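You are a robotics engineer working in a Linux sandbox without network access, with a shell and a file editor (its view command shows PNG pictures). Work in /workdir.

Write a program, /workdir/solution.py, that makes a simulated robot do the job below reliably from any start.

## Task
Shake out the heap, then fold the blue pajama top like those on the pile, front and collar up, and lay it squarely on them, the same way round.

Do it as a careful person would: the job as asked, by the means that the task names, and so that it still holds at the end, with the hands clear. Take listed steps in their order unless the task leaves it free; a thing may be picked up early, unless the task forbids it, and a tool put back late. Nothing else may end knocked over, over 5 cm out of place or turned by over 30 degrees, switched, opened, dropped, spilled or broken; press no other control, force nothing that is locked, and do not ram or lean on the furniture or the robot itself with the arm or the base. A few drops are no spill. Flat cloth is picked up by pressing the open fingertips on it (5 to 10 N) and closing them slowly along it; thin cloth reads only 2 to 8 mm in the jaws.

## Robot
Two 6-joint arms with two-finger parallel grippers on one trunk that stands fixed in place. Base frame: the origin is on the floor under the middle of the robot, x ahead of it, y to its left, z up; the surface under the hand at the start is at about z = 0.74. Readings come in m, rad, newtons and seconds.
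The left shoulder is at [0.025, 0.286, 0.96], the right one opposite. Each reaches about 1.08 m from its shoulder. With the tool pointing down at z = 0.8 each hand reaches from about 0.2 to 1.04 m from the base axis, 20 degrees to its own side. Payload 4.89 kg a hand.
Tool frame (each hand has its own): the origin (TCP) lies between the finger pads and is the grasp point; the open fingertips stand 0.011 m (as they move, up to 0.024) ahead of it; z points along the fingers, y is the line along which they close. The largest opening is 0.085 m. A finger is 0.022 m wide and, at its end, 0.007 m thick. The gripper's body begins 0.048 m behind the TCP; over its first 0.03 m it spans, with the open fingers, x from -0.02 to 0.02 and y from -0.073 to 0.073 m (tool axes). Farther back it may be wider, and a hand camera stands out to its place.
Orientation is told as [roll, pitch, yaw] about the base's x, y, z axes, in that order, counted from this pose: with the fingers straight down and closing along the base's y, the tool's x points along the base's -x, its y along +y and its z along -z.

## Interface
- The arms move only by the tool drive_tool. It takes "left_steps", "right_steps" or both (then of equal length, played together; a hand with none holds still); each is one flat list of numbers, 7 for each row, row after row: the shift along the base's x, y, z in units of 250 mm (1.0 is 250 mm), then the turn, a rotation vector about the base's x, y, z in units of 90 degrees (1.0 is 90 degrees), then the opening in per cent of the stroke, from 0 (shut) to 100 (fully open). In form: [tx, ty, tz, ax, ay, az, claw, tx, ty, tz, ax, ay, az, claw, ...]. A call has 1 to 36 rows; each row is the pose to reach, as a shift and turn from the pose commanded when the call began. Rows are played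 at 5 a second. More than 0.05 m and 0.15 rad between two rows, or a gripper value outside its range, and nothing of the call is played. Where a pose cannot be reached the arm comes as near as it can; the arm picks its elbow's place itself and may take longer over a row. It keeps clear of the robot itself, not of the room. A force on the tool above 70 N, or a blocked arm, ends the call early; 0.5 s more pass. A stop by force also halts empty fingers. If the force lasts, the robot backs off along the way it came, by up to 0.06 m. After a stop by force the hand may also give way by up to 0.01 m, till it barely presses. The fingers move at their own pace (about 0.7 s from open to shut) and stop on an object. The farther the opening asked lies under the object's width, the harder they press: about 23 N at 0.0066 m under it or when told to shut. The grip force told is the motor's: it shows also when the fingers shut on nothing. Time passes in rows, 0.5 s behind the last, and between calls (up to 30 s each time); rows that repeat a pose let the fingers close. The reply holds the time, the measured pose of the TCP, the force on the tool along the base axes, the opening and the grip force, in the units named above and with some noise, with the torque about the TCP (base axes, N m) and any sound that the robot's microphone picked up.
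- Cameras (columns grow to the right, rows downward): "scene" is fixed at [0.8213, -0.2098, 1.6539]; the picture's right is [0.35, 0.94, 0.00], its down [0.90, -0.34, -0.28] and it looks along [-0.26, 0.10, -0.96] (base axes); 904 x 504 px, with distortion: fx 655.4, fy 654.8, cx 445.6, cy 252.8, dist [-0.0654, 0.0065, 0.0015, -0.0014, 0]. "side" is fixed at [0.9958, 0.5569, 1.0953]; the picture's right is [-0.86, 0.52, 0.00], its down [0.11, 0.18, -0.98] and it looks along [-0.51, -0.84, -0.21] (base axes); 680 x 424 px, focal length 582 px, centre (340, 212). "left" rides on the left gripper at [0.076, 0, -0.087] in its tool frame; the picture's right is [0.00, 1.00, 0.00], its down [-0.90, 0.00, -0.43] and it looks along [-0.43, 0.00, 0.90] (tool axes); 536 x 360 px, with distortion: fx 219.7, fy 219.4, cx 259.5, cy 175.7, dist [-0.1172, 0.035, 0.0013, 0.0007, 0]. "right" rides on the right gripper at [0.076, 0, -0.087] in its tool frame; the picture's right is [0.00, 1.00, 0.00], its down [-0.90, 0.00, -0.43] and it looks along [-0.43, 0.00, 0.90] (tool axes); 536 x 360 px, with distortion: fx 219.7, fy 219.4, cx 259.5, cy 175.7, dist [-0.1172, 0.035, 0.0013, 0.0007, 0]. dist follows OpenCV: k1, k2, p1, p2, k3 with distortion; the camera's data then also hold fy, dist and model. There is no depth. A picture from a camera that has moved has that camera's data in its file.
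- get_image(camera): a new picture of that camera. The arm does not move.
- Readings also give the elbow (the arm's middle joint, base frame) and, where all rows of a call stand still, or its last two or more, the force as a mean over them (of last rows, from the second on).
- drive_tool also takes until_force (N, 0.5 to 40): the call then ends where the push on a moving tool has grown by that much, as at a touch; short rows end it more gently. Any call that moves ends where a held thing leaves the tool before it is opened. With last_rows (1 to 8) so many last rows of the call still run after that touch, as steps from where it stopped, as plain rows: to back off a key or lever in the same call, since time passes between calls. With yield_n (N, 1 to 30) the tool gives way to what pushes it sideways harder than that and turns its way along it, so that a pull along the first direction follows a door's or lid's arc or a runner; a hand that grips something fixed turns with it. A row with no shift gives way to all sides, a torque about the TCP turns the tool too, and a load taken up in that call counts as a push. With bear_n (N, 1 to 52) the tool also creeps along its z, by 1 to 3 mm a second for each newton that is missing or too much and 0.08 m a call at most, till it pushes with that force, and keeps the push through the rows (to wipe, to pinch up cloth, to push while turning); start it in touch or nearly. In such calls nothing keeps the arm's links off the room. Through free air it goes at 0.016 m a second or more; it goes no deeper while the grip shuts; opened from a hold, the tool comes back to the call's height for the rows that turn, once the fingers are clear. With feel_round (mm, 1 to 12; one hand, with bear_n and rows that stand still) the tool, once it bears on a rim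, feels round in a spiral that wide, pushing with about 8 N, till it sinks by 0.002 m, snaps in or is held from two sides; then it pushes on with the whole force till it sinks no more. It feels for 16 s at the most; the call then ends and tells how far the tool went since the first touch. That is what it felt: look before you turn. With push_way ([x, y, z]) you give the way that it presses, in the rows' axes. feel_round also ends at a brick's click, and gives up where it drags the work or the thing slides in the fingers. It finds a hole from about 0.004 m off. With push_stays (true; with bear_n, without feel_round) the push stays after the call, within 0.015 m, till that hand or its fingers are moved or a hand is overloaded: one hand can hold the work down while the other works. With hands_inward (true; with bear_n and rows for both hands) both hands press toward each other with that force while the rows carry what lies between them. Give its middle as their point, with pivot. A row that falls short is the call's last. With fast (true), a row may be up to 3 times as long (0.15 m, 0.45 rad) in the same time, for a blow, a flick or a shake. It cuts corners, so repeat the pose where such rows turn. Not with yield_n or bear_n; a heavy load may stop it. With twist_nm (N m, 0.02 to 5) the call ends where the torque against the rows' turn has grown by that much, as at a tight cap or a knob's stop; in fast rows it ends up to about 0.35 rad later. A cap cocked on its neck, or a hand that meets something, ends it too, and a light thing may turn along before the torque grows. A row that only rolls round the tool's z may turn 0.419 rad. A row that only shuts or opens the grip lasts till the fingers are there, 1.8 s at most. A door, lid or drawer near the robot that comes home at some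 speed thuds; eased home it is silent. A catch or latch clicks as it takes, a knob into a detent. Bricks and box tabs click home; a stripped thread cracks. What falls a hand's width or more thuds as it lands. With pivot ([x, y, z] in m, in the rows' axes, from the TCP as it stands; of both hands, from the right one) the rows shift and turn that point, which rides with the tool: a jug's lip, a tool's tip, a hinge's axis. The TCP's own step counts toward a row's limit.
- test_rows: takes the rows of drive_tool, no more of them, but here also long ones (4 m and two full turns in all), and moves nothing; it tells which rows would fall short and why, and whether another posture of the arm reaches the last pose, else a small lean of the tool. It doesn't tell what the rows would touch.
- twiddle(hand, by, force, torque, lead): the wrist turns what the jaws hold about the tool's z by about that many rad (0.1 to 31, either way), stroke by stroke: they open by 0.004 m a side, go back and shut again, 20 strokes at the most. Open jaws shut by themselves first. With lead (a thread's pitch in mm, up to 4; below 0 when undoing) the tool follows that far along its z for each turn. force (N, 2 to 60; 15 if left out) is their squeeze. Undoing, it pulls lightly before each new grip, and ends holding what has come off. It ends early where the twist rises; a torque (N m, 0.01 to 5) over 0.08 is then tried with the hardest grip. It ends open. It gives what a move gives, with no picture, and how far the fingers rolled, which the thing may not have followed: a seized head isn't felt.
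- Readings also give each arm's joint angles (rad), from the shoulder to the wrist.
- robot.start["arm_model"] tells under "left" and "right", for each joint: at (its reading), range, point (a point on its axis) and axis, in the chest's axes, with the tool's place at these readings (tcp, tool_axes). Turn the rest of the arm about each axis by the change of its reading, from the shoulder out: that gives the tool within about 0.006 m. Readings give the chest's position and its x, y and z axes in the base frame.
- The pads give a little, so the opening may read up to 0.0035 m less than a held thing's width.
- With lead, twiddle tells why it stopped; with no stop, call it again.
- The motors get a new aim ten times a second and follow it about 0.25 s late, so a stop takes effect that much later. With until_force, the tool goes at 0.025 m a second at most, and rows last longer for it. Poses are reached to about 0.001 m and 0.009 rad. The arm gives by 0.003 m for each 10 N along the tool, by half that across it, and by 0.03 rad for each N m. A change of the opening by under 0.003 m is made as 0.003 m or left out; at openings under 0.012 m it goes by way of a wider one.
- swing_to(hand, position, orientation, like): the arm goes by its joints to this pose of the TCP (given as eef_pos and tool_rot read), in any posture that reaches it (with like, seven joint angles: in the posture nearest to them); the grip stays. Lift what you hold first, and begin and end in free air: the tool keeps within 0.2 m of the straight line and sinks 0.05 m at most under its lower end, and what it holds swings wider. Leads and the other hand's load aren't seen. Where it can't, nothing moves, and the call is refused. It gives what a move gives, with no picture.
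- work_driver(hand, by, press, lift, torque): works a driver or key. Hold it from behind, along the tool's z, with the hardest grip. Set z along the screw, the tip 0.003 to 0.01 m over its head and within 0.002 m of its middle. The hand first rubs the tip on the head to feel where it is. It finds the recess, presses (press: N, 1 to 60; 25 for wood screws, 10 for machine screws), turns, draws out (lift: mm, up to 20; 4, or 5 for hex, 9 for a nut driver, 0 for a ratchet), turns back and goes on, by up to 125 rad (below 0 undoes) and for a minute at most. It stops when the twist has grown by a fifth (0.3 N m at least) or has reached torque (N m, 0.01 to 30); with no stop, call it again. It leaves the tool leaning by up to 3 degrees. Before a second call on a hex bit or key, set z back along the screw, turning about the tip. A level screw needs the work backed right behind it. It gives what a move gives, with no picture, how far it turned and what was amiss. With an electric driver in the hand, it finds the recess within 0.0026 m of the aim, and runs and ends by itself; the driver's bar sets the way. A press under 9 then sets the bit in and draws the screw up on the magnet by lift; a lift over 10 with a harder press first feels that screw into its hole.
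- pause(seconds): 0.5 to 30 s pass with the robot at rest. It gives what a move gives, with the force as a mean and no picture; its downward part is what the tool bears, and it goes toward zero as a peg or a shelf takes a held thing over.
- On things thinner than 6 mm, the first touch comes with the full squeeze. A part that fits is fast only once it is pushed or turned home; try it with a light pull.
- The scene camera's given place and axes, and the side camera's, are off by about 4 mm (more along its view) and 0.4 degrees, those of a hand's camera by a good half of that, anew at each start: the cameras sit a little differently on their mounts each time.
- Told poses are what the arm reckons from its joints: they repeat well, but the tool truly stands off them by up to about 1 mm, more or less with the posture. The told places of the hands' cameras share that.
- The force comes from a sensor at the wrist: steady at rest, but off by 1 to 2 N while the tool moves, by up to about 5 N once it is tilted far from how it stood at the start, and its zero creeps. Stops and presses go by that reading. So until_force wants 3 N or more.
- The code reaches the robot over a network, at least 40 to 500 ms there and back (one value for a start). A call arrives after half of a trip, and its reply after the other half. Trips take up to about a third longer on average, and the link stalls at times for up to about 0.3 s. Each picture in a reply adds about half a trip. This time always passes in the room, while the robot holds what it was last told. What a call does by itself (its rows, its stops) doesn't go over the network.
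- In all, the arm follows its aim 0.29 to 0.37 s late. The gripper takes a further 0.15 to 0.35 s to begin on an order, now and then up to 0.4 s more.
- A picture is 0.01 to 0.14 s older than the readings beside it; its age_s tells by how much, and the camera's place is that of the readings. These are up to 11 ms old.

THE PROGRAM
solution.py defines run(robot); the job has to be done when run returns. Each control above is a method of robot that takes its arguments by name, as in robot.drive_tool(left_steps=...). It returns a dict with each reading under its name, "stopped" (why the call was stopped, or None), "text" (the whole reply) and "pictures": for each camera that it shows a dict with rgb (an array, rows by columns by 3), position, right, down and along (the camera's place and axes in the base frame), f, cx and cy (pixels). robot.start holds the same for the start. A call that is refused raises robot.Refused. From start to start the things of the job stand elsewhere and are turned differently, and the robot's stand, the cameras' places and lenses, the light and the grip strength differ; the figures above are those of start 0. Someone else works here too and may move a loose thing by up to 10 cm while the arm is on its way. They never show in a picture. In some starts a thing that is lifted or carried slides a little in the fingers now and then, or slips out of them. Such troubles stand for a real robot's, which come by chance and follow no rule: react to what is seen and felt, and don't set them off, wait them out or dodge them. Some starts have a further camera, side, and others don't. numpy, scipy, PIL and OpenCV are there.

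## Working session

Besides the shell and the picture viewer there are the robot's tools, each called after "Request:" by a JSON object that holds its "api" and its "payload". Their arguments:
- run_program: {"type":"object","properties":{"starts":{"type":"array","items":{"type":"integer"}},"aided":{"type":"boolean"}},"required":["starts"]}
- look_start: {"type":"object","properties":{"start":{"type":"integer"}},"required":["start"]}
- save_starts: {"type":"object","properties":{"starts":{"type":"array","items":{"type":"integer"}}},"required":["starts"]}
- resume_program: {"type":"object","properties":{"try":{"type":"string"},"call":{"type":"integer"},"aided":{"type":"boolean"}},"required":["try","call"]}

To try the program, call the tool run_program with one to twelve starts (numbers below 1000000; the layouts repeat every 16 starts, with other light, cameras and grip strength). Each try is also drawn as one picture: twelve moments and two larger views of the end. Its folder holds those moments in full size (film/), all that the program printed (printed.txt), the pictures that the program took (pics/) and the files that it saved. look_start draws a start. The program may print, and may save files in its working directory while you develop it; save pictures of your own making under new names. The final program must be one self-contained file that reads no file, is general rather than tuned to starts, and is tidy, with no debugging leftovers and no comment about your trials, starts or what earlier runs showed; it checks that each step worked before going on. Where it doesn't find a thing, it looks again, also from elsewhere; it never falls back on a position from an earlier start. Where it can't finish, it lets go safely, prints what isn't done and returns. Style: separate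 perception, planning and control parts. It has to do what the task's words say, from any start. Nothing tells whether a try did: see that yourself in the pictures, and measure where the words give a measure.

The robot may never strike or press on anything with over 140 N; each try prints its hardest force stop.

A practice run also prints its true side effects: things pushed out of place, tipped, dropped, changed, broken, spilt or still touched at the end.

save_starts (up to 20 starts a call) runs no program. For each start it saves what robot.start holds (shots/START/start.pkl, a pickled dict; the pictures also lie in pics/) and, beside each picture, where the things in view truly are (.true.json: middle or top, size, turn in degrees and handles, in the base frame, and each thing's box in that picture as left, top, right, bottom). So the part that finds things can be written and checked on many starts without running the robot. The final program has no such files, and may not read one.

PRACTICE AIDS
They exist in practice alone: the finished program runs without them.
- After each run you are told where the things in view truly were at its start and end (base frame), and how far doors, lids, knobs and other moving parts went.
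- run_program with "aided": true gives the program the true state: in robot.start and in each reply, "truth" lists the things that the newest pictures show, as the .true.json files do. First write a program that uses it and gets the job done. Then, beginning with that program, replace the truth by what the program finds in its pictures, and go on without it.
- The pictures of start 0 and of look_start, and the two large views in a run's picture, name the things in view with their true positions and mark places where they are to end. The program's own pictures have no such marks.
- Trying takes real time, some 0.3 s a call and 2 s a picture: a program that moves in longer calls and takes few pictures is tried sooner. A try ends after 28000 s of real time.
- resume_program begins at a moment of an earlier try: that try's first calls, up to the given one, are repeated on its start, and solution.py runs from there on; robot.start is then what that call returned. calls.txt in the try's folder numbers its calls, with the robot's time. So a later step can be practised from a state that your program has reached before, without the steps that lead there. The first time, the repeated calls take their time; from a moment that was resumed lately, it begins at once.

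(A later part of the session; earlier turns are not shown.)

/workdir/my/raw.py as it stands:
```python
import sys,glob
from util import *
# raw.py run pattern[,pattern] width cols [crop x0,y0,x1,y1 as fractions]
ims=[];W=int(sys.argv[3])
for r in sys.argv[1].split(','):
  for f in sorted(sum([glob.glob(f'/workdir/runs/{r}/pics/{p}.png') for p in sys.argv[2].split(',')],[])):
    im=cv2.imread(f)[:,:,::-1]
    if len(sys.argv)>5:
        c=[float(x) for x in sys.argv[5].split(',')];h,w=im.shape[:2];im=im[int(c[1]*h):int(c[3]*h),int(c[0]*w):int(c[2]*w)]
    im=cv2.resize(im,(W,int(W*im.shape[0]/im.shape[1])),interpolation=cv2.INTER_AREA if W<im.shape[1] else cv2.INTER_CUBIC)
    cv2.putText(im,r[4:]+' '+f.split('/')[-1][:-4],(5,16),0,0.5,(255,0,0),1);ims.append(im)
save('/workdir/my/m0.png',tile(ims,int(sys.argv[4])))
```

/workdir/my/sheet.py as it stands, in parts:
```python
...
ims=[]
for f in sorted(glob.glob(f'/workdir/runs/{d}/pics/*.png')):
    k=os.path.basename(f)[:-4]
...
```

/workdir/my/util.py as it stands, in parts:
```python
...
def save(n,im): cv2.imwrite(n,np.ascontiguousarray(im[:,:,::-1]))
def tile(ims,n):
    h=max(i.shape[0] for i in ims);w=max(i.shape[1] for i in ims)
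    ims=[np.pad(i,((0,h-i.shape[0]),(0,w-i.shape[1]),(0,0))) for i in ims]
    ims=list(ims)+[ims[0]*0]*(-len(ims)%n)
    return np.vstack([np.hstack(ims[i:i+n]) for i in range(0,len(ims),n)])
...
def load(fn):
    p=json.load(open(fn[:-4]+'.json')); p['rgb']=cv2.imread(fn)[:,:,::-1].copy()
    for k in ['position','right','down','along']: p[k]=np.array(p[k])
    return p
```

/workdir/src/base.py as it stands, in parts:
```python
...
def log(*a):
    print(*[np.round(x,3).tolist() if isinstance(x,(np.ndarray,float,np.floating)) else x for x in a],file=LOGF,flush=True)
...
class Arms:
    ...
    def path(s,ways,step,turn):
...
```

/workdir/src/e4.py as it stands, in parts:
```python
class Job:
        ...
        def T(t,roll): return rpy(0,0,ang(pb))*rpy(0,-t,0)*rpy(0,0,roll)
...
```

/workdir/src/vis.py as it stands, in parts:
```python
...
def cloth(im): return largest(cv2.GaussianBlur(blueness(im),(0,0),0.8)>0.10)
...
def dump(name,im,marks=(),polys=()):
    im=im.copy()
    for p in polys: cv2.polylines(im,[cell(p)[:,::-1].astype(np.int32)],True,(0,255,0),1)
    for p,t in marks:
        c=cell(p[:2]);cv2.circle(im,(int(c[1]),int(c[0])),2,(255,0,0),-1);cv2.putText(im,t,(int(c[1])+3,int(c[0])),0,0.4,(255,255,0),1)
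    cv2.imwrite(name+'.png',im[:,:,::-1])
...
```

```bash
cd /workdir/my; cut -c1-200 ../runs/007_start11/log.txt | sed 's/l p\[0.[56].*| r/r/' ; python3 raw.py 007_start11 '*scene,*side,*right' 390 5 0.1,0.1,0.85,1
```

```text
strip # 2 area 0.1 ([[0.571, 0.076, 0.741], [0.58, -0.08, 0.743], [0.954, 0.02, 0.751], [0.914, -0.014, 0.741]], [1.035, -0.005, 0.742], 0.56, 0.77)
{'O': array([0.57221908, 0.00747103]), 'a': array([0.03649363, 0.99933389]), 'b': array([ 0.99933389, -0.03649363]), 'length': np.float64(0.46310942625499074), 'width': np.float64(0.21231020079003948)
pile # 4 area 0.059 ([[0.571, 0.076, 0.741], [0.58, -0.08, 0.743], [0.954, 0.02, 0.751], [0.914, -0.014, 0.741]], [1.035, -0.005, 0.742], 0.56, 0.77)
pile [0.785, -0.546] -95.711 0.226 0.201
[('pink', [0.789, -0.543, 0.771], -97.0, 0), ('gree', [0.786, -0.557, 0.75], -99.0, 0)]
  resync right [0.785, -0.546, 0.761] [0.7848, -0.5461, 0.7917] stopped in row 3 (right hand): the force on the tool changed by as much as was asked; the commanded pose now lies on the row's line, as 
touch #6 t=158.6/9/1 r p[0.7848, -0.5461, 0.7917] F[0.0, -0.2, -0.3] gap 0.0853 gf 0|
dragged #7 t=162.7/18/1 r p[0.6796, -0.2452, 0.7865] F[0.4, -3.9, 7.9] gap 0.0861 gf 2|
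pile # 10 area 0.055 ([[0.571, 0.076, 0.741], [0.58, -0.08, 0.743], [0.954, 0.02, 0.751], [0.914, -0.014, 0.741]], [1.035, -0.005, 0.742], 0.56, 0.77)
pile [0.692, -0.266] -90.0 0.224 0.2
[('pink', [0.698, -0.265, 0.771], -90.0, 0), ('gree', [0.708, -0.303, 0.75], -93.0, 0)]
middle 0.094 -0.087
pinch at left [0.801, 0.093] yaw -1.607 tilt 0
pinch at right [0.794, -0.088] yaw 1.534 tilt 0
pinch #11 t=171.9/60/1 l p[0.8014, 0.0923, 0.7686] F[0.9, -0.1, 9.0] gap 0.0073 gf 28| r p[0.7957, -0.0867, 0.7675] F[-1.3, 1.0, 13.5] gap 0.0065 gf 25|
hang #12 t=174.3/82/1 l p[0.8005, 0.0939, 1.0583] F[0.3, 0.3, -0.8] gap 0.0068 gf 27| r p[0.7939, -0.0894, 1.0564] F[-0.2, -0.3, -0.3] gap 0.0065 gf 25|
over #15 t=177.4/115/2 l p[0.8422, -0.1708, 1.0339] F[0.5, -0.8, -0.5] gap 0.0068 gf 27| r p[0.8423, -0.3543, 1.0314] F[-0.1, -0.5, -1.2] gap 0.0065 gf 25|
down #16 t=180.9/155/2 r p[0.5901, -0.3546, 0.8118] F[0.2, 0.2, -0.7] gap 0.0065 gf 25|
laid # 22 area 0.055 ([[0.803, -0.192, 0.792], [0.803, -0.371, 0.779], [0.738, -0.271, 0.787], [0.734, -0.233, 0.796]], [0.818, -0.254, 0.784], 0.32, 0.816)
[('pink', [0.698, -0.265, 0.771], -90.0, 0), ('gree', [0.707, -0.303, 0.75], -94.0, 0)]
[[0.797, -0.391, 0.774], [0.808, -0.152, 0.788], [0.588, -0.15, 0.801], [0.588, -0.379, 0.795]]
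packet [0.703, -0.261] 0.022 len 0.245 width 0.247 fill 0.906
[0.149, 0.286]
pushing #23 t=192.0/198/2 r p[0.7024, -0.2656, 0.7639] F[-6.4, -1.8, 13.2] gap 0.0855 gf 0|
laid # 26 area 0.055 ([[0.945, -0.187, 0.792], [0.942, -0.367, 0.775], [0.878, -0.266, 0.787], [0.876, -0.227, 0.796]], [0.959, -0.25, 0.783], 0.33, 0.815)
[('pink', [0.834, -0.26, 0.771], -91.0, 0), ('gree', [0.824, -0.3, 0.75], -96.0, 0)]
[[0.937, -0.387, 0.772], [0.95, -0.147, 0.786], [0.731, -0.142, 0.801], [0.728, -0.372, 0.793]]
packet [0.842, -0.256] -0.0 len 0.24 width 0.248 fill 0.921
pushing #27 t=201.1/242/2 r p[0.8338, -0.4288, 0.7627] F[0.0, 4.2, 8.4] gap 0.0871 gf 3|
  resync right [0.847, -0.398, 0.905] [0.8462, -0.3997, 0.8698] stopped in row 3 (right hand): the held thing left the tool; the commanded pose is now the measured one
laid # 30 area 0.055 ([[0.907, -0.518, 0.792], [0.827, -0.673, 0.771], [0.812, -0.559, 0.787], [0.828, -0.522, 0.796]], [0.892, -0.579, 0.781], 0.32, 0.818)
[('pink', [0.779, -0.529, 0.771], -117.0, 0), ('gree', [0.773, -0.522, 0.75], -117.0, 0)]
[[0.929, -0.483, 0.787], [0.735, -0.382, 0.802], [0.63, -0.588, 0.792], [0.82, -0.686, 0.783]]
packet [0.785, -0.533] -0.456 len 0.239 width 0.251 fill 0.913
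  resync right [0.785, -0.533, 0.79] [0.7843, -0.5328, 0.7969] stopped in row 5 (right hand): the force on the tool changed by as much as was asked; the commanded pose now lies on the row's line, as f
touch #32 t=210.8/270/2 r p[0.7843, -0.5328, 0.7969] F[-0.9, -0.3, 2.6] gap 0.0853 gf 1|
dragged #33 t=213.1/292/2 r p[0.7842, -0.5459, 0.7959] F[-0.9, 2.2, 6.3] gap 0.0855 gf 0|
laid # 36 area 0.052 ([[0.905, -0.517, 0.792], [0.832, -0.673, 0.77], [0.809, -0.56, 0.786], [0.827, -0.525, 0.796]], [0.892, -0.577, 0.779], 0.31, 0.817)
[('pink', [0.779, -0.529, 0.771], -117.0, 0), ('gree', [0.773, -0.522, 0.75], -117.0, 0)]
[[0.925, -0.481, 0.788], [0.722, -0.399, 0.811], [0.634, -0.599, 0.789], [0.829, -0.687, 0.782]]
packet [0.783, -0.536] -0.446 len 0.24 width 0.242 fill 0.899
```

View /workdir/my/m0.png

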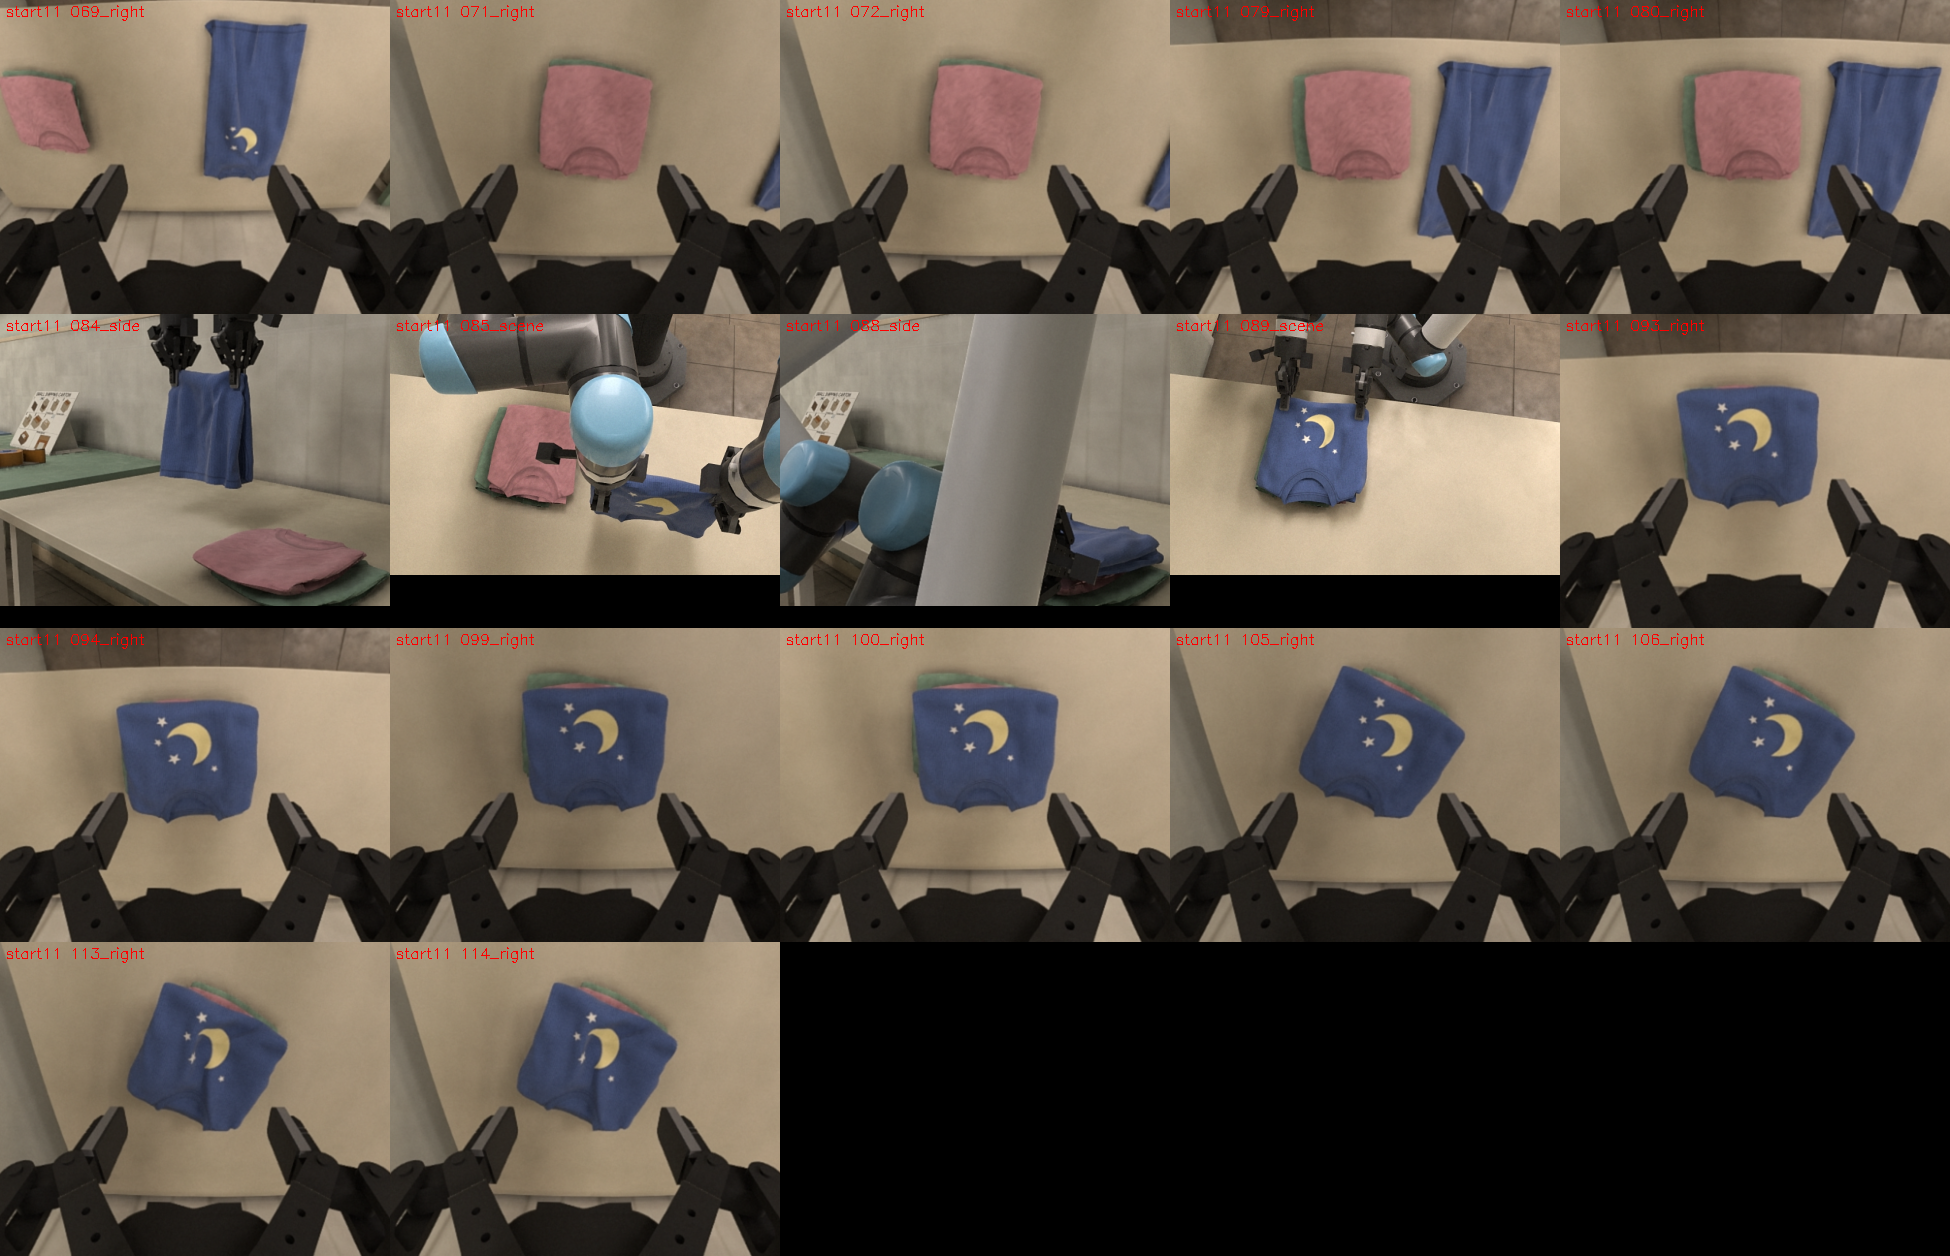

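```bash
cd /workdir; grep -c "left the tool" runs/005_start*/log.txt | tr '\n' ' '; echo; grep -h -A2 "left the tool" runs/005_start*/log.txt | grep -v "^--" | cut -c1-170 | head -24; echo; for s in 1 2 3 4 5 6 8 9 10 11; do echo -n "$s: "; grep -E "^(chord|span|fit iou|laid|drop)" runs/005_start$s/log.txt | sed -E 's/ cost.*H \[/ H[/; s/True/1/g; s/False/0/g; s/fit iou /| /; s/ #.*//; s/laid //; s/, //g' | tr '\n' ' ' | cut -c1-620; echo; done
```

```text
runs/005_start0/log.txt:0 runs/005_start1/log.txt:0 runs/005_start10/log.txt:1 runs/005_start11/log.txt:0 runs/005_start2/log.txt:0 runs/005_start3/log.txt:0 runs/005_start4/log.txt:0 runs/005_start5/log.txt:0 runs/005_start6/log.txt:0 runs/005_start7/log.txt:0 runs/005_start8/log.txt:0 runs/005_start9/log.txt:0 
  resync right [0.544, 0.0, 0.836] [0.54, -0.0009, 0.8276] stopped in row 7 (right hand): the held thing left the tool; the commanded pose is now the measured one
slid #79 t=268.9/3088/7 l p[0.5738, 0.3508, 1.1702] F[0.0, 0.9, -0.6] gap 0.0853 gf 0| r p[0.54, -0.0009, 0.8276] F[-0.6, -0.1, 0.0] gap 0.0853 gf 0|
edge # 81 area 0.039 ([[0.712, -0.031, 0.751], [0.609, 0.038, 0.774], [0.548, 0.109, 0.744], [0.572, -0.003, 0.749]], [0.71, -0.013, 0.742], 0.23, 0.81)

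1: chord 0.425 span 0.515 toward | 0.873 H[11] S [11] moon 0.0 span 0.412 away | 0.911 H[11] S [10] moon 0.0 toward | 0.942 H[11] S [10] moon 0.0 span 0.263 toward | 0.928 H[11] S [10] moon 0.0 

2: chord 0.413 chord 0.4 span 0.479 toward | 0.937 H[01] S [11] moon 37.92 span 0.496 away | 0.922 H[11] S [11] moon 40.0 toward | 0.917 H[11] S [10] moon 33.72 toward | 0.92 H[11] S [00] moon 33.44 toward | 0.91 H[11] S [10] moon 32.84 toward | 0.917 H[11] S [10] moon 32.12 toward | 0.912 H[11] S [10] moon 34.72 toward | 0.913 H[11] S [10] moon 33.04 span 0.247 toward | 0.93 H[11] S [10] moon 35.08 span 0.503 toward | 0.856 H[11] S [11] moon 0.72 span 0.505 away 

3: chord 0.432 span 0.489 toward | 0.908 H[11] S [10] moon 0.0 toward | 0.869 H[01] S [01] moon 22.4 span 0.43 toward | 0.839 H[10] S [11] moon 0.0 span 0.477 away | 0.918 H[10] S [11] moon 0.0 span 0.33 away | 0.83 H[11] S [10] moon 24.44 toward | 0.906 H[11] S [01] moon 0.0 drop drop 

4: chord 0.435 span 0.515 toward | 0.788 H[01] S [00] moon 0.0 span 0.505 toward | 0.803 H[10] S [11] moon 0.0 span 0.505 away | 0.873 H[11] S [10] moon 0.0 toward | 0.818 H[11] S [11] moon 0.0 span 0.308 toward | 0.775 H[11] S [11] moon 0.0 span 0.493 toward | 0.745 H[00] S [11] moon 12.84 span 0.503 toward | 0.81 H[01] S [10] moon 0.08 span 0.505 toward | 0.823 H[11] S [01] moon 0.0 toward | 0.823 H[11] S [11] moon 0.08 drop | 0.824 H[00] S [11] moon 0.12 drop 

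5: chord 0.378 chord 0.364 span 0.455 toward | 0.87 H[11] S [11] moon 0.0 toward | 0.677 H[11] S [11] moon 0.0 span 0.505 toward | 0.781 H[11] S [11] moon 0.0 span 0.505 toward | 0.871 H[01] S [01] moon 0.0 span 0.505 toward | 0.938 H[11] S [11] moon 0.0 toward | 0.901 H[11] S [01] moon 0.0 

6: chord 0.397 chord 0.503 span 0.515 toward | 0.932 H[01] S [11] moon 31.12 span 0.505 away | 0.938 H[11] S [11] moon 34.8 toward | 0.916 H[10] S [10] moon 32.04 span 0.268 toward | 0.914 H[11] S [10] moon 28.4 span 0.219 toward | 0.914 H[11] S [10] moon 26.84 span 0.161 toward | 0.905 H[10] S [10] moon 24.0 span 0.496 toward | 0.92 H[11] S [11] moon 32.56 span 0.32 away | 0.814 H[11] S [10] moon 26.6 toward | 0.822 H[11] S [11] moon 0.0 

8: chord 0.39 chord 0.456 span 0.515 toward | 0.917 H[10] S [11] moon 28.72 span 0.505 away | 0.94 H[11] S [11] moon 36.16 toward | 0.927 H[11] S [00] moon 29.96 span 0.239 toward | 0.936 H[11] S [10] moon 33.24 span 0.389 aside drop drop | 0.895 H[11] S [01] moon 0.96 toward | 0.902 H[11] S [10] moon 0.0 

9: chord 0.232 chord 0.482 span 0.515 toward | 0.94 H[10] S [11] moon 0.0 span 0.5 away | 0.901 H[11] S [11] moon 35.12 toward | 0.925 H[11] S [01] moon 34.08 span 0.4 aside drop chord 0.459 span 0.482 toward | 0.917 H[11] S [11] moon 0.0 span 0.32 away | 0.828 H[11] S [00] moon 0.0 toward | 0.804 H[11] S [01] moon 0.0 toward | 0.9 H[00] S [11] moon 33.24 toward | 0.88 H[01] S [11] moon 24.96 toward | 0.927 H[01] S [11] moon 29.16 toward 

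10: chord 0.394 chord 0.516 span 0.515 toward | 0.942 H[10] S [10] moon 31.88 span 0.505 toward | 0.931 H[11] S [11] moon 0.0 toward | 0.919 H[11] S [01] moon 33.2 span 0.418 aside drop | 0.881 H[11] S [11] moon 0.0 toward | 0.839 H[10] S [11] moon 0.0 span 0.493 toward | 0.927 H[10] S [11] moon 0.0 span 0.441 away | 0.906 H[11] S [11] moon 0.0 toward | 0.915 H[10] S [10] moon 0.0 

11: chord 0.419 chord 0.512 span 0.515 toward | 0.8 H[11] S [11] moon 0.0 span 0.394 away | 0.933 H[11] S [01] moon 32.32 toward | 0.926 H[11] S [01] moon 34.08 toward | 0.923 H[11] S [01] moon 35.32 span 0.388 aside drop drop | 0.916 H[11] S [01] moon 2.88 toward | 0.938 H[11] S [01] moon 0.0 
```

```bash
cd /workdir; python3 - <<'E'
import sys;sys.path.insert(0,'my')
from util import *
ims=[]
for s,v in ((1,3),(1,4),(3,3),(3,5),(3,6),(3,7),(4,3),(4,4),(4,5),(5,4),(5,6),(5,7),(11,4),(11,5),(9,9),(9,10),(6,10),(6,11)):
    im=cv2.imread(f'runs/005_start{s}/v{v:02d}_open.png')[60:330,335:665,::-1].copy();cv2.putText(im,f'{s} {v}',(2,262),0,0.5,(255,0,0),1);ims.append(im)
save('my/m0.png',tile(ims,6))
E
```

```text
(no output)
```

View /workdir/my/m0.png

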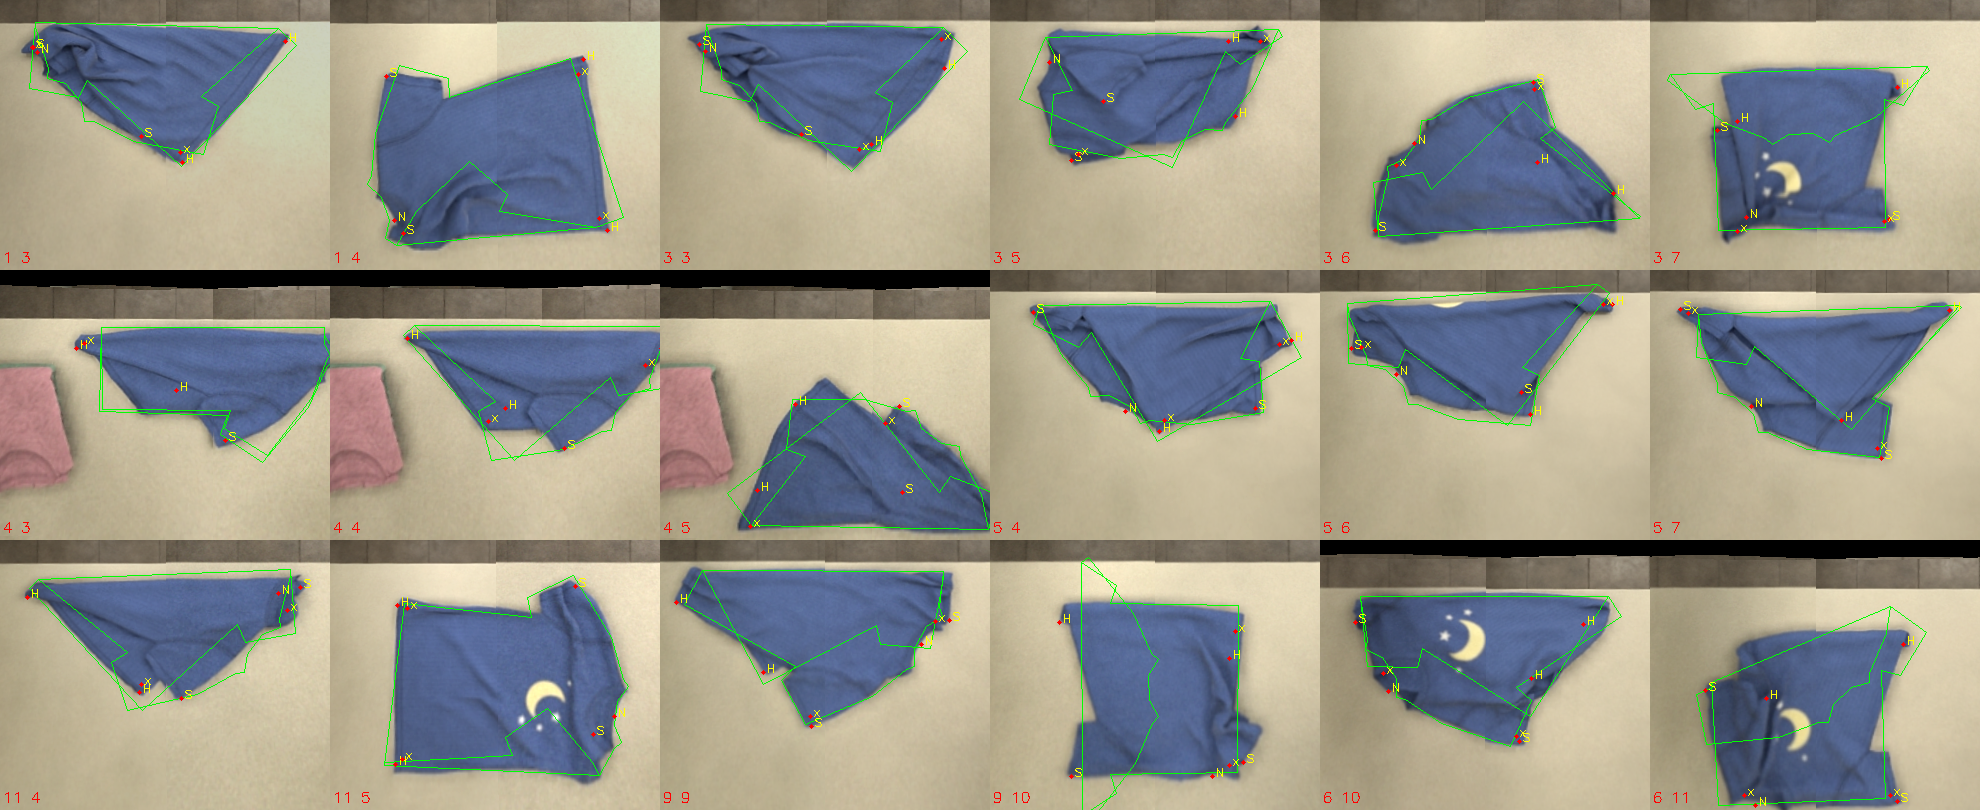

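```bash
cd /workdir; ls runs/005_start11/pics | sed -n 10,16p; cat my/util.py | sed -n 1,60p | grep -n "def \|json"; cat > my/mkset.py <<'E'
# pairs of hand pictures taken from the survey pose, with the truth logged beside them
import sys,glob,re,pickle,os,ast
sys.path.insert(0,'/workdir/my')
from util import *
out=[]
for d in sorted(glob.glob('/workdir/runs/00[45]_start*')):
    fs=sorted(glob.glob(d+'/pics/*.png'));pairs=[]
    for a,b in zip(fs,fs[1:]):
        if a.endswith('left.png') and b.endswith('right.png') and int(os.path.basename(b)[:3])==int(os.path.basename(a)[:3])+1: pairs.append((a,b))
    L=[l for l in open(d+'/log.txt') if re.match(r'(start|open|side|half) # ',l)] if '005' in d else []
    print(d[-12:],len(pairs),len(L))
    if len(pairs)!=len(L): continue
    for k,((a,b),l) in enumerate(zip(pairs,L)):
        if l.startswith('open'): out.append(dict(name=d.split('start')[1]+'_%d'%k,files=(a,b),truth=ast.literal_eval(l[l.index('('):])))
pickle.dump(out,open('/workdir/my/set.pkl','wb'));print(len(out))
E
python3 my/mkset.py | tail -14
```

```text
002_left.png
003_right.json
003_right.png
008_right.json
008_right.png
013_left.json
013_left.png
1:import numpy as np, cv2, pickle, json
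2:def project(p, P):
13:def top(p, x0=0.3,x1=1.4,y0=-1.0,y1=0.8,res=0.002,z=0.74):
19:def grid(im,x0,y0,res,step=0.1,col=(255,255,0)):
28:def save(n,im): cv2.imwrite(n,np.ascontiguousarray(im[:,:,::-1]))
29:def tile(ims,n):
34:def start(s): return pickle.load(open(f'/workdir/shots/{s}/start.pkl','rb'))
35:def load(fn):
36:    p=json.load(open(fn[:-4]+'.json')); p['rgb']=cv2.imread(fn)[:,:,::-1].copy()
s/004_start9 1 0
s/005_start0 12 12
s/005_start1 8 8
/005_start10 12 12
/005_start11 11 11
s/005_start2 11 12
s/005_start3 10 10
s/005_start4 12 12
s/005_start5 10 10
s/005_start6 13 13
s/005_start7 12 12
s/005_start8 11 11
s/005_start9 12 12
91
```

```bash
cd /workdir; mkdir -p new; cat > new/a_head.py <<'E'
"""Shakes out the blue pajama top, folds it like those on the pile and lays it on them.

The top is opened by hanging it from its corners until it lies front up with the hem toward the
robot. Its sides are folded under, and it is lifted at its middle, which halves it. It only stays
square when both hands lay it down, so the pile is slid within reach of both for that moment and
then slid back to where it stood.
"""
from collections import namedtuple

import cv2
import numpy as np
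from scipy.optimize import minimize
from scipy.spatial.transform import Rotation

HANDS = ("left", "right")
SIDE = {"left": 1, "right": -1}
OTHER = {"left": "right", "right": "left"}
TABLE_Z = 0.74
OPEN = 0.085
import time  #D
LOGF = open('log.txt', 'a')  #D
def log(*a):  #D
    print(*[np.round(x, 3).tolist() if isinstance(x, (np.ndarray, float, np.floating)) else x for x in a], file=LOGF, flush=True)  #D


def unit(v):
    return np.asarray(v, float) / max(np.linalg.norm(v), 1e-9)


def angle_of(v):
    return np.arctan2(v[1], v[0])


def direction(angle):
    return np.array([np.cos(angle), np.sin(angle)])


def left_of(v):
    return np.array([-v[1], v[0]])


def turning(angle):
    return np.column_stack([direction(angle), left_of(direction(angle))])


def wrap(angle):
    return (angle + np.pi) % (2 * np.pi) - np.pi


def distance(p, q):
    return float(np.linalg.norm(np.subtract(p, q)))


E
cat > new/b_see.py <<'E'
# ======================================================================================
# Perception
# ======================================================================================

GRID_ORIGIN = np.array([0.36, -0.95])
GRID_STEP = 0.002
GRID_X, GRID_Y = np.meshgrid(
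    np.arange(GRID_ORIGIN[0], 1.26, GRID_STEP, dtype=np.float32),
    np.arange(GRID_ORIGIN[1], 0.65, GRID_STEP, dtype=np.float32),
    indexing="ij",
)
TABLE_COLOUR = np.array([200.0, 188.0, 158.0])


def points_of(mask):
    return np.argwhere(mask) * GRID_STEP + GRID_ORIGIN


def cell_of(point):
    return np.round((np.asarray(point) - GRID_ORIGIN) / GRID_STEP).astype(int)


def shrunk(mask, metres):
    size = 2 * round(metres / GRID_STEP) + 1
    return cv2.erode(mask.astype(np.uint8), np.ones((size, size), np.uint8)) > 0


def largest_patch(mask):
    """The largest connected part of a mask, with its holes filled."""
    mask = cv2.morphologyEx(mask.astype(np.uint8), cv2.MORPH_OPEN, np.ones((3, 3), np.uint8))
    contours = cv2.findContours(mask, cv2.RETR_EXTERNAL, cv2.CHAIN_APPROX_SIMPLE)[0]
    patch = np.zeros_like(mask)
    if contours:
        cv2.drawContours(patch, [max(contours, key=cv2.contourArea)], -1, 1, -1)
    return patch > 0


def rectify(picture, z):
    """A hand camera's picture laid on the plane at height z, and how finely it shows each cell."""
    rays = np.dstack([GRID_X, GRID_Y, np.full_like(GRID_X, z)]) - np.float32(picture["position"])
    rays = cv2.transform(rays, np.float32([picture["right"], picture["down"], picture["along"]]))
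    depth = np.maximum(rays[..., 2], 1e-3)
    x, y = rays[..., 0] / depth, rays[..., 1] / depth
    r2 = np.minimum(x * x + y * y, 9)
    k1, k2, p1, p2, k3 = map(float, picture.get("dist", np.zeros(5)))
    scale = 1 + r2 * (k1 + r2 * (k2 + r2 * k3))
    x, y = (x * scale + 2 * p1 * x * y + p2 * (r2 + 2 * x * x),
            y * scale + 2 * p2 * x * y + p1 * (r2 + 2 * y * y))
    u = np.float32(picture["f"] * x + picture["cx"])
    v = np.float32(picture.get("fy", picture["f"]) * y + picture["cy"])
    rows, columns = picture["rgb"].shape[:2]
    inside = (r2 < 3) & (u > 1) & (v > 1) & (u < columns - 2) & (v < rows - 2)
    x = np.abs(x)
    fingers = (y > 0.58) | ((y > 0.12) & (x > 0.32) & ((y > 0.35) | (x < 0.39 + 0.75 * y)))
    fineness = (inside & ~fingers) * (depth * np.sqrt(1 + r2)) ** -1.5
    return cv2.remap(picture["rgb"], u, v, cv2.INTER_LINEAR), fineness


class TopView:
    """The table from straight above, put together from hand-camera pictures."""

    def __init__(self, pictures, z):
        self.pictures = pictures
        self.image = np.zeros(GRID_X.shape + (3,), np.float32)
        best = np.zeros(GRID_X.shape)
        middle = (np.abs(GRID_X - 0.85) < 0.25) & (np.abs(GRID_Y + 0.12) < 0.48)
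        for picture in pictures:
            image, fineness = rectify(picture, z)
            sample = image[(fineness > 0) & middle][::9].astype(float)
            if len(sample) > 100:
                table = np.median(sample[sample[:, 1] >= np.percentile(sample[:, 1], 60)], axis=0)
                finer = fineness > best
                self.image[finer] = image[finer] * TABLE_COLOUR / np.maximum(table, 1)
                best = np.maximum(best, fineness)
        self.seen = best > 0
        r, g, b = np.moveaxis(self.image + 3, 2, 0)
        blue = (b - r - np.maximum(0, 2 * g - r - b)) / (b + r)
        pink = np.minimum((r + b - 2 * g) / (r + b + 2 * g), (r - g) / (r + g))
        self.cloth = largest_patch(cv2.GaussianBlur(blue, (0, 0), 0.8) > 0.10)
        self.pink = cv2.GaussianBlur(pink, (0, 0), 1) > 0.05
        self.motif = shrunk(self.cloth, 0.006) & (r > 150)
        self.points = points_of(self.cloth)
        self.area = len(self.points) * GRID_STEP**2
        self.motif_area = self.motif.sum() * GRID_STEP**2
        self.motif_centre = points_of(self.motif).mean(0) if self.motif_area > 0.0005 else None


def find_table_edge(view):
    """The x of the table's near edge: the first step in brightness from the top toward the robot."""
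    row, column = cell_of(view.points.mean(0))
    steps = []
    for picture in view.pictures:
        image, fineness = rectify(picture, TABLE_Z)
        level = np.log(cv2.GaussianBlur(image.astype(np.float32), (0, 0), 1.2).sum(-1) + 20)
        level[~shrunk((fineness > 0) & ~view.cloth, 0.01)] = np.nan
        steps.append((np.roll(level, -2, 0) - np.roll(level, 2, 0))[:, column - 150:column + 150])
    profile = [abs(np.nanmedian(s)) if np.isfinite(s).sum() > 20 else 0 for s in np.hstack(steps)]
    for i in range(row - 30, 0, -1):
        if profile[i] > 0.07 and profile[i] >= profile[i - 1]:
            return GRID_ORIGIN[0] + i * GRID_STEP
    return None


Corner = namedtuple("Corner", "point inward bluntness")


def outline_corners(mask, radius=0.024):
    """Every point of the outline, with the share of a disc round it that is cloth."""
    contours = cv2.findContours(mask.astype(np.uint8), cv2.RETR_EXTERNAL, cv2.CHAIN_APPROX_NONE)[0]
    cells = max(contours, key=len)[:, 0, ::-1]
    k = round(radius / GRID_STEP)
    disc = np.argwhere(np.hypot(*np.mgrid[-k:k + 1, -k:k + 1]) <= k)
    filled = np.pad(mask, k)[cells[:, None, 0] + disc[:, 0], cells[:, None, 1] + disc[:, 1]]
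    return [Corner(cell * GRID_STEP + GRID_ORIGIN, unit(f @ (disc - k)), f.mean())
            for cell, f in zip(cells, filled)]


def sharp_tips(corners):
    tips = []
    for corner in sorted(corners, key=lambda c: c.bluntness):
        if corner.bluntness < 0.45 and all(distance(corner.point, t.point) > 0.05 for t in tips):
            tips.append(corner)
    return tips


def corner_near(corners, point, within=0.07):
    near = [c for c in corners if c.bluntness < 0.42 and distance(c.point, point) < within]
    return min(near, key=lambda c: c.bluntness + 2 * distance(c.point, point), default=None)


# The top lying flat, as (along, across) from its middle: hem corner, armpit, cuff, sleeve tip,
# shoulder and collar of one half; then the other half, so that it runs counterclockwise.
HALF_OUTLINE = np.array([[-0.23, -0.167], [0.025, -0.171], [0.013, -0.208], [0.098, -0.263],
                         [0.188, -0.150], [0.222, -0.070], [0.235, -0.057], [0.216, -0.025]])
OUTLINE = np.vstack([HALF_OUTLINE, HALF_OUTLINE[::-1] * [1, -1]])
# Hem corner, sleeve tip, sleeve tip, hem corner, and last the motif on the chest.
LANDMARKS = np.vstack([OUTLINE[[0, 3, 12, 15]], [0.085, 0.0]])

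Lie = namedtuple("Lie", "match corners front_up")


class ShapeFitter:
    """Explains an outline as the top with one straight fold, and so names its corners."""

    CELL, SIZE, TURNS = 0.004, 180, np.arange(72) * np.pi / 36

    def __init__(self):
        self.folds = np.array([(way, offset) for offset in np.arange(0.01, 0.27, 0.02)
                               for way in np.arange(0, 2 * np.pi, np.pi / 24)])
        shapes = [self.folded(*fold) for fold in self.folds]
        centres, radii = zip(*(self.radii(self.drawn(parts)) for parts, _, _ in shapes))
        self.centres, self.profiles = np.array(centres), np.float32(radii)
        self.motifs = np.array([marks[4] for _, marks, _ in shapes]) - self.centres

    @staticmethod
    def folded(way, offset):
        """The body and the flap, the landmarks, and how far each of these lay beyond the fold."""
        normal = direction(way)
        parts = []
        for side in (1, -1):
            beyond = side * (OUTLINE @ normal - offset)
            part = []
            for i, point in enumerate(OUTLINE):
                if beyond[i - 1] * beyond[i] < 0:
                    part.append(point + (OUTLINE[i - 1] - point) * beyond[i] / (beyond[i] - beyond[i - 1]))
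                if beyond[i] <= 0:
                    part.append(point)
            parts.append(np.reshape(part, (-1, 2)))
        parts[1] = parts[1] - 2 * np.outer(parts[1] @ normal - offset, normal)
        beyond = LANDMARKS @ normal - offset
        return parts, LANDMARKS - 2 * np.outer(np.maximum(beyond, 0), normal), beyond

    def drawn(self, parts):
        image = np.zeros((self.SIZE, self.SIZE), np.uint8)
        for part in parts:
            if len(part) > 2:
                cv2.fillPoly(image, [np.int32((part / self.CELL + self.SIZE / 2)[:, ::-1] * 16)], 1, shift=4)
        return image

    def radii(self, image):
        """The shape's centre, and how much of each ray from there is covered."""
        moments = cv2.moments(image, True)
        centre = np.array([moments["m01"], moments["m10"]]) / moments["m00"]
        rays = np.arange(self.SIZE // 2)[:, None, None] * direction(self.TURNS).T
        cells = np.clip(np.round(rays + centre).astype(int), 0, self.SIZE - 1)
        return (centre - self.SIZE / 2) * self.CELL, image[cells[..., 0], cells[..., 1]].sum(0) * self.CELL

    def placed(self, x):
        parts, marks, beyond = self.folded(x[0], x[1])
        turn = turning(x[2]).T
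        return [part @ turn + x[3:] for part in parts], marks @ turn + x[3:], beyond

    def fit(self, view):
        centre = view.points.mean(0)
        motif = None if view.motif_centre is None else view.motif_centre - centre
        span = (np.arange(self.SIZE) - self.SIZE / 2) * self.CELL
        u, v = np.meshgrid(*((span + c) / GRID_STEP for c in (centre - GRID_ORIGIN)[::-1]))
        seen = cv2.remap(view.cloth.astype(np.uint8), np.float32(u), np.float32(v), cv2.INTER_NEAREST)
        weight = np.minimum(6, sum(cv2.distanceTransform(m, cv2.DIST_L2, 3) for m in (seen, 1 - seen)))

        def cost(x):
            parts, marks, _ = self.placed(x)
            miss = 0 if motif is None else max(0, distance(marks[4], motif) - 0.03)
            return float(weight[self.drawn(parts) != seen].sum()) + 30000 * miss

        profile = np.float32(self.radii(seen)[1])
        errors = np.column_stack([np.abs(self.profiles - np.roll(profile, -k)).mean(1) for k in range(72)])
        if motif is not None:
            for k, turn in enumerate(self.TURNS):
                errors[:, k] += 0.1 * np.linalg.norm(self.motifs @ turning(turn).T - motif, axis=1)
        results, tried = [], []
        for index in np.argsort(errors, axis=None)[:600]:
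            i, k = divmod(index, 72)
            x = np.r_[self.folds[i], self.TURNS[k], -turning(self.TURNS[k]) @ self.centres[i]]
            marks = self.placed(x)[1][:4]
            if all(min(np.abs(marks - t).max(), np.abs(marks[::-1] - t).max()) > 0.09 for t in tried):
                tried.append(marks)
                simplex = x + np.vstack([np.zeros(5), np.diag([0.1, 0.015, 0.08, 0.01, 0.01])])
                results.append(minimize(cost, x, method="Nelder-Mead",
                                        options={"initial_simplex": simplex, "maxfev": 120}))
                if len(results) == 8:
                    break
        parts, marks, beyond = self.placed(min(results, key=lambda r: r.fun).x)
        model = self.drawn(parts)
        outline = outline_corners(view.cloth)
        corners = []
        for mark, d in zip(marks[:4], beyond):
            other = np.float32(parts[0 if d > 0 else 1])
            hidden = (abs(d) > 0.06 and len(other) > 2
                      and cv2.pointPolygonTest(other, tuple(map(float, mark)), True) > 0.015)
            corners.append(None if hidden else corner_near(outline, mark + centre))
        front_up = (motif is not None) == (beyond[4] < 0.03)
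        view.polys = [p + centre for p in parts if len(p) > 2]  #D
        return Lie((model & seen).sum() / (model | seen).sum(), corners, front_up)


E
cat > my/tset.py <<'E'
import sys,os,pickle,time
sys.path.insert(0,'/workdir/my');os.makedirs('/tmp/fk',exist_ok=True);os.chdir('/tmp/fk')
import util
exec(open('/workdir/new/a_head.py').read()+open('/workdir/new/b_see.py').read())
D=pickle.load(open('/workdir/my/set.pkl','rb'))
def view(d,z=0.745): return TopView([util.load(f) for f in d['files']],z)
if __name__=='__main__':
    F=ShapeFitter();prev=None
    for d in D:
        if d['truth'][0]==prev: continue
        prev=d['truth'][0];v=view(d);t=time.time();L=F.fit(v);T=np.array(d['truth'][0])[:,:2]
        def lab(c,i):
            if c is None: return '  - '
            e=np.linalg.norm(T[:2] if i in(0,3) else T[2:],axis=1) if 0 else np.linalg.norm((T[:2] if i in(0,3) else T[2:])-c.point,axis=1)
            return '%3d '%(e.min()*100)
        print('%-6s a%.3f open%.2f iou %.3f F%d m%2d '%(d['name'],v.area,d['truth'][2],L.match,L.front_up,v.motif_area*1e4),*[lab(c,i) for i,c in enumerate(L.corners)],end=' |' if 1 else '\n');print() if 1 else 0
E
python3 my/tset.py | sort -k5 -r | paste - - | cut -c1-150
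```

```text
1_3    a0.155 open0.85 iou 0.947 F0 m 0    0    5    -    0  |	9_1    a0.104 open0.60 iou 0.944 F0 m 0    1    1    0    -  |
6_2    a0.133 open0.75 iou 0.942 F1 m35    0    0    0    -  |	10_1   a0.106 open0.60 iou 0.941 F1 m32    2    1    -    -  |
11_7   a0.167 open0.93 iou 0.941 F0 m 0    0    -    2    1  |	5_5    a0.126 open0.72 iou 0.937 F0 m 0    0    1    1    0  |
10_2   a0.136 open0.76 iou 0.936 F0 m 0    0    0    0    0  |	8_2    a0.138 open0.77 iou 0.935 F1 m36    1    0    1    0  |
8_4    a0.156 open0.86 iou 0.934 F1 m33    1    0    -    -  |	11_4   a0.160 open0.89 iou 0.930 F1 m36    1    -    3    1  |
1_4    a0.158 open0.87 iou 0.930 F0 m 0    0    5    -    0  |	11_2   a0.146 open0.81 iou 0.929 F1 m32    1    -    1    1  |
6_1    a0.115 open0.66 iou 0.929 F1 m32    -    0    0    1  |	8_3    a0.154 open0.85 iou 0.929 F1 m30    1    -    -    0  |
9_10   a0.134 open0.76 iou 0.926 F1 m29    -    1    0    5  |	9_3    a0.153 open0.85 iou 0.925 F1 m35    3    -    5    0  |
11_3   a0.159 open0.88 iou 0.925 F1 m34    1    -    3    1  |	10_6   a0.093 open0.52 iou 0.923 F0 m 0    3    2    1    -  |
6_7    a0.102 open0.59 iou 0.920 F1 m33   13   11    0    6  |	10_3   a0.146 open0.81 iou 0.919 F1 m33    3    -    4    1  |
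6_3    a0.137 open0.77 iou 0.918 F1 m32    0    6    -    -  |	6_5    a0.129 open0.73 iou 0.917 F1 m27    1    4    -    6  |
10_8   a0.147 open0.81 iou 0.916 F0 m 0    3    4    -    3  |	6_4    a0.134 open0.76 iou 0.915 F1 m28    0    7    -    -  |
8_1    a0.097 open0.55 iou 0.914 F0 m29    -    1    0    0  |	3_4    a0.104 open0.58 iou 0.914 F0 m 0    7    1   14    -  |
1_2    a0.138 open0.76 iou 0.914 F0 m 0    0    0    -    0  |	7_1    a0.088 open0.50 iou 0.910 F0 m 0    0    1    1    0  |
3_1    a0.093 open0.53 iou 0.909 F1 m 0    6   12    -    5  |	6_6    a0.122 open0.68 iou 0.908 F1 m24    2    4    -    7  |
9_5    a0.103 open0.59 iou 0.908 F0 m 0    0    0    2    4  |	3_6    a0.139 open0.77 iou 0.907 F0 m 0   44    -   38   39  |
9_2    a0.132 open0.73 iou 0.905 F1 m36    5    0    0    0  |	9_11   a0.136 open0.77 iou 0.905 F1 m22    -    1    1    0  |
10_7   a0.131 open0.73 iou 0.903 F0 m 0    1    2    1    3  |	9_8    a0.131 open0.75 iou 0.902 F1 m34    9    1    0    -  |
8_7    a0.141 open0.78 iou 0.902 F0 m 0    3    0    -    1  |	5_6    a0.143 open0.80 iou 0.900 F0 m 0    4    -    5    -  |
10_4   a0.105 open0.58 iou 0.878 F0 m 0    7    9    0    0  |	9_9    a0.137 open0.78 iou 0.873 F1 m25    -    0    0    1  |
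5_4    a0.093 open0.54 iou 0.873 F0 m 0    -    -    0    0  |	4_3    a0.098 open0.55 iou 0.872 F0 m 0    8   21   16    7  |
5_1    a0.086 open0.50 iou 0.868 F0 m 0    0    0    0    0  |	0_1    a0.091 open0.51 iou 0.866 F0 m 0    0    -    1    0  |
3_2    a0.114 open0.63 iou 0.862 F1 m22    -    -    1    7  |	1_1    a0.085 open0.48 iou 0.856 F1 m 0    1    9    5    0  |
3_3    a0.088 open0.49 iou 0.838 F0 m 0   38    3   34    -  |	10_5   a0.130 open0.72 iou 0.837 F0 m 0    -   19    -    -  |
9_6    a0.111 open0.63 iou 0.833 F0 m 0    9    -    -   23  |	4_8    a0.085 open0.48 iou 0.832 F0 m 0   46    -    -   31  |
6_9    a0.120 open0.68 iou 0.832 F0 m 0   33   18   22    0  |	4_9    a0.075 open0.44 iou 0.820 F0 m 0   30   25   25   30  |
4_11   a0.078 open0.46 iou 0.819 F0 m 0    -    2    2    -  |	4_4    a0.077 open0.44 iou 0.817 F1 m 0   12   35   13   28  |
3_5    a0.102 open0.57 iou 0.811 F1 m25    9    -    1    1  |	4_7    a0.080 open0.45 iou 0.806 F0 m 0    -    -    -   31  |
11_1   a0.079 open0.46 iou 0.799 F1 m 0    0    5    8    0  |	9_7    a0.097 open0.55 iou 0.796 F1 m 0   28    -    -    5  |
4_2    a0.079 open0.45 iou 0.795 F1 m 0   36    1    -   13  |	6_8    a0.113 open0.65 iou 0.793 F1 m26    -    -    0    1  |
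4_1    a0.077 open0.45 iou 0.792 F0 m 0    -    -    -    -  |	5_3    a0.076 open0.45 iou 0.779 F0 m 0    0    1    4    1  |
4_5    a0.073 open0.42 iou 0.766 F0 m 0   32   27   27   32  |	4_6    a0.070 open0.40 iou 0.725 F1 m13    -    -    -    -  |
5_2    a0.064 open0.37 iou 0.675 F0 m 0    0   15   15    0  |	11_5   a0.033 open0.60 iou 0.385 F0 m 0    -   17   17    -  |
9_4    a0.030 open0.62 iou 0.349 F0 m 0    -    -    -    -  |	8_5    a0.029 open0.63 iou 0.336 F0 m 0    -    -    -    -  |
```

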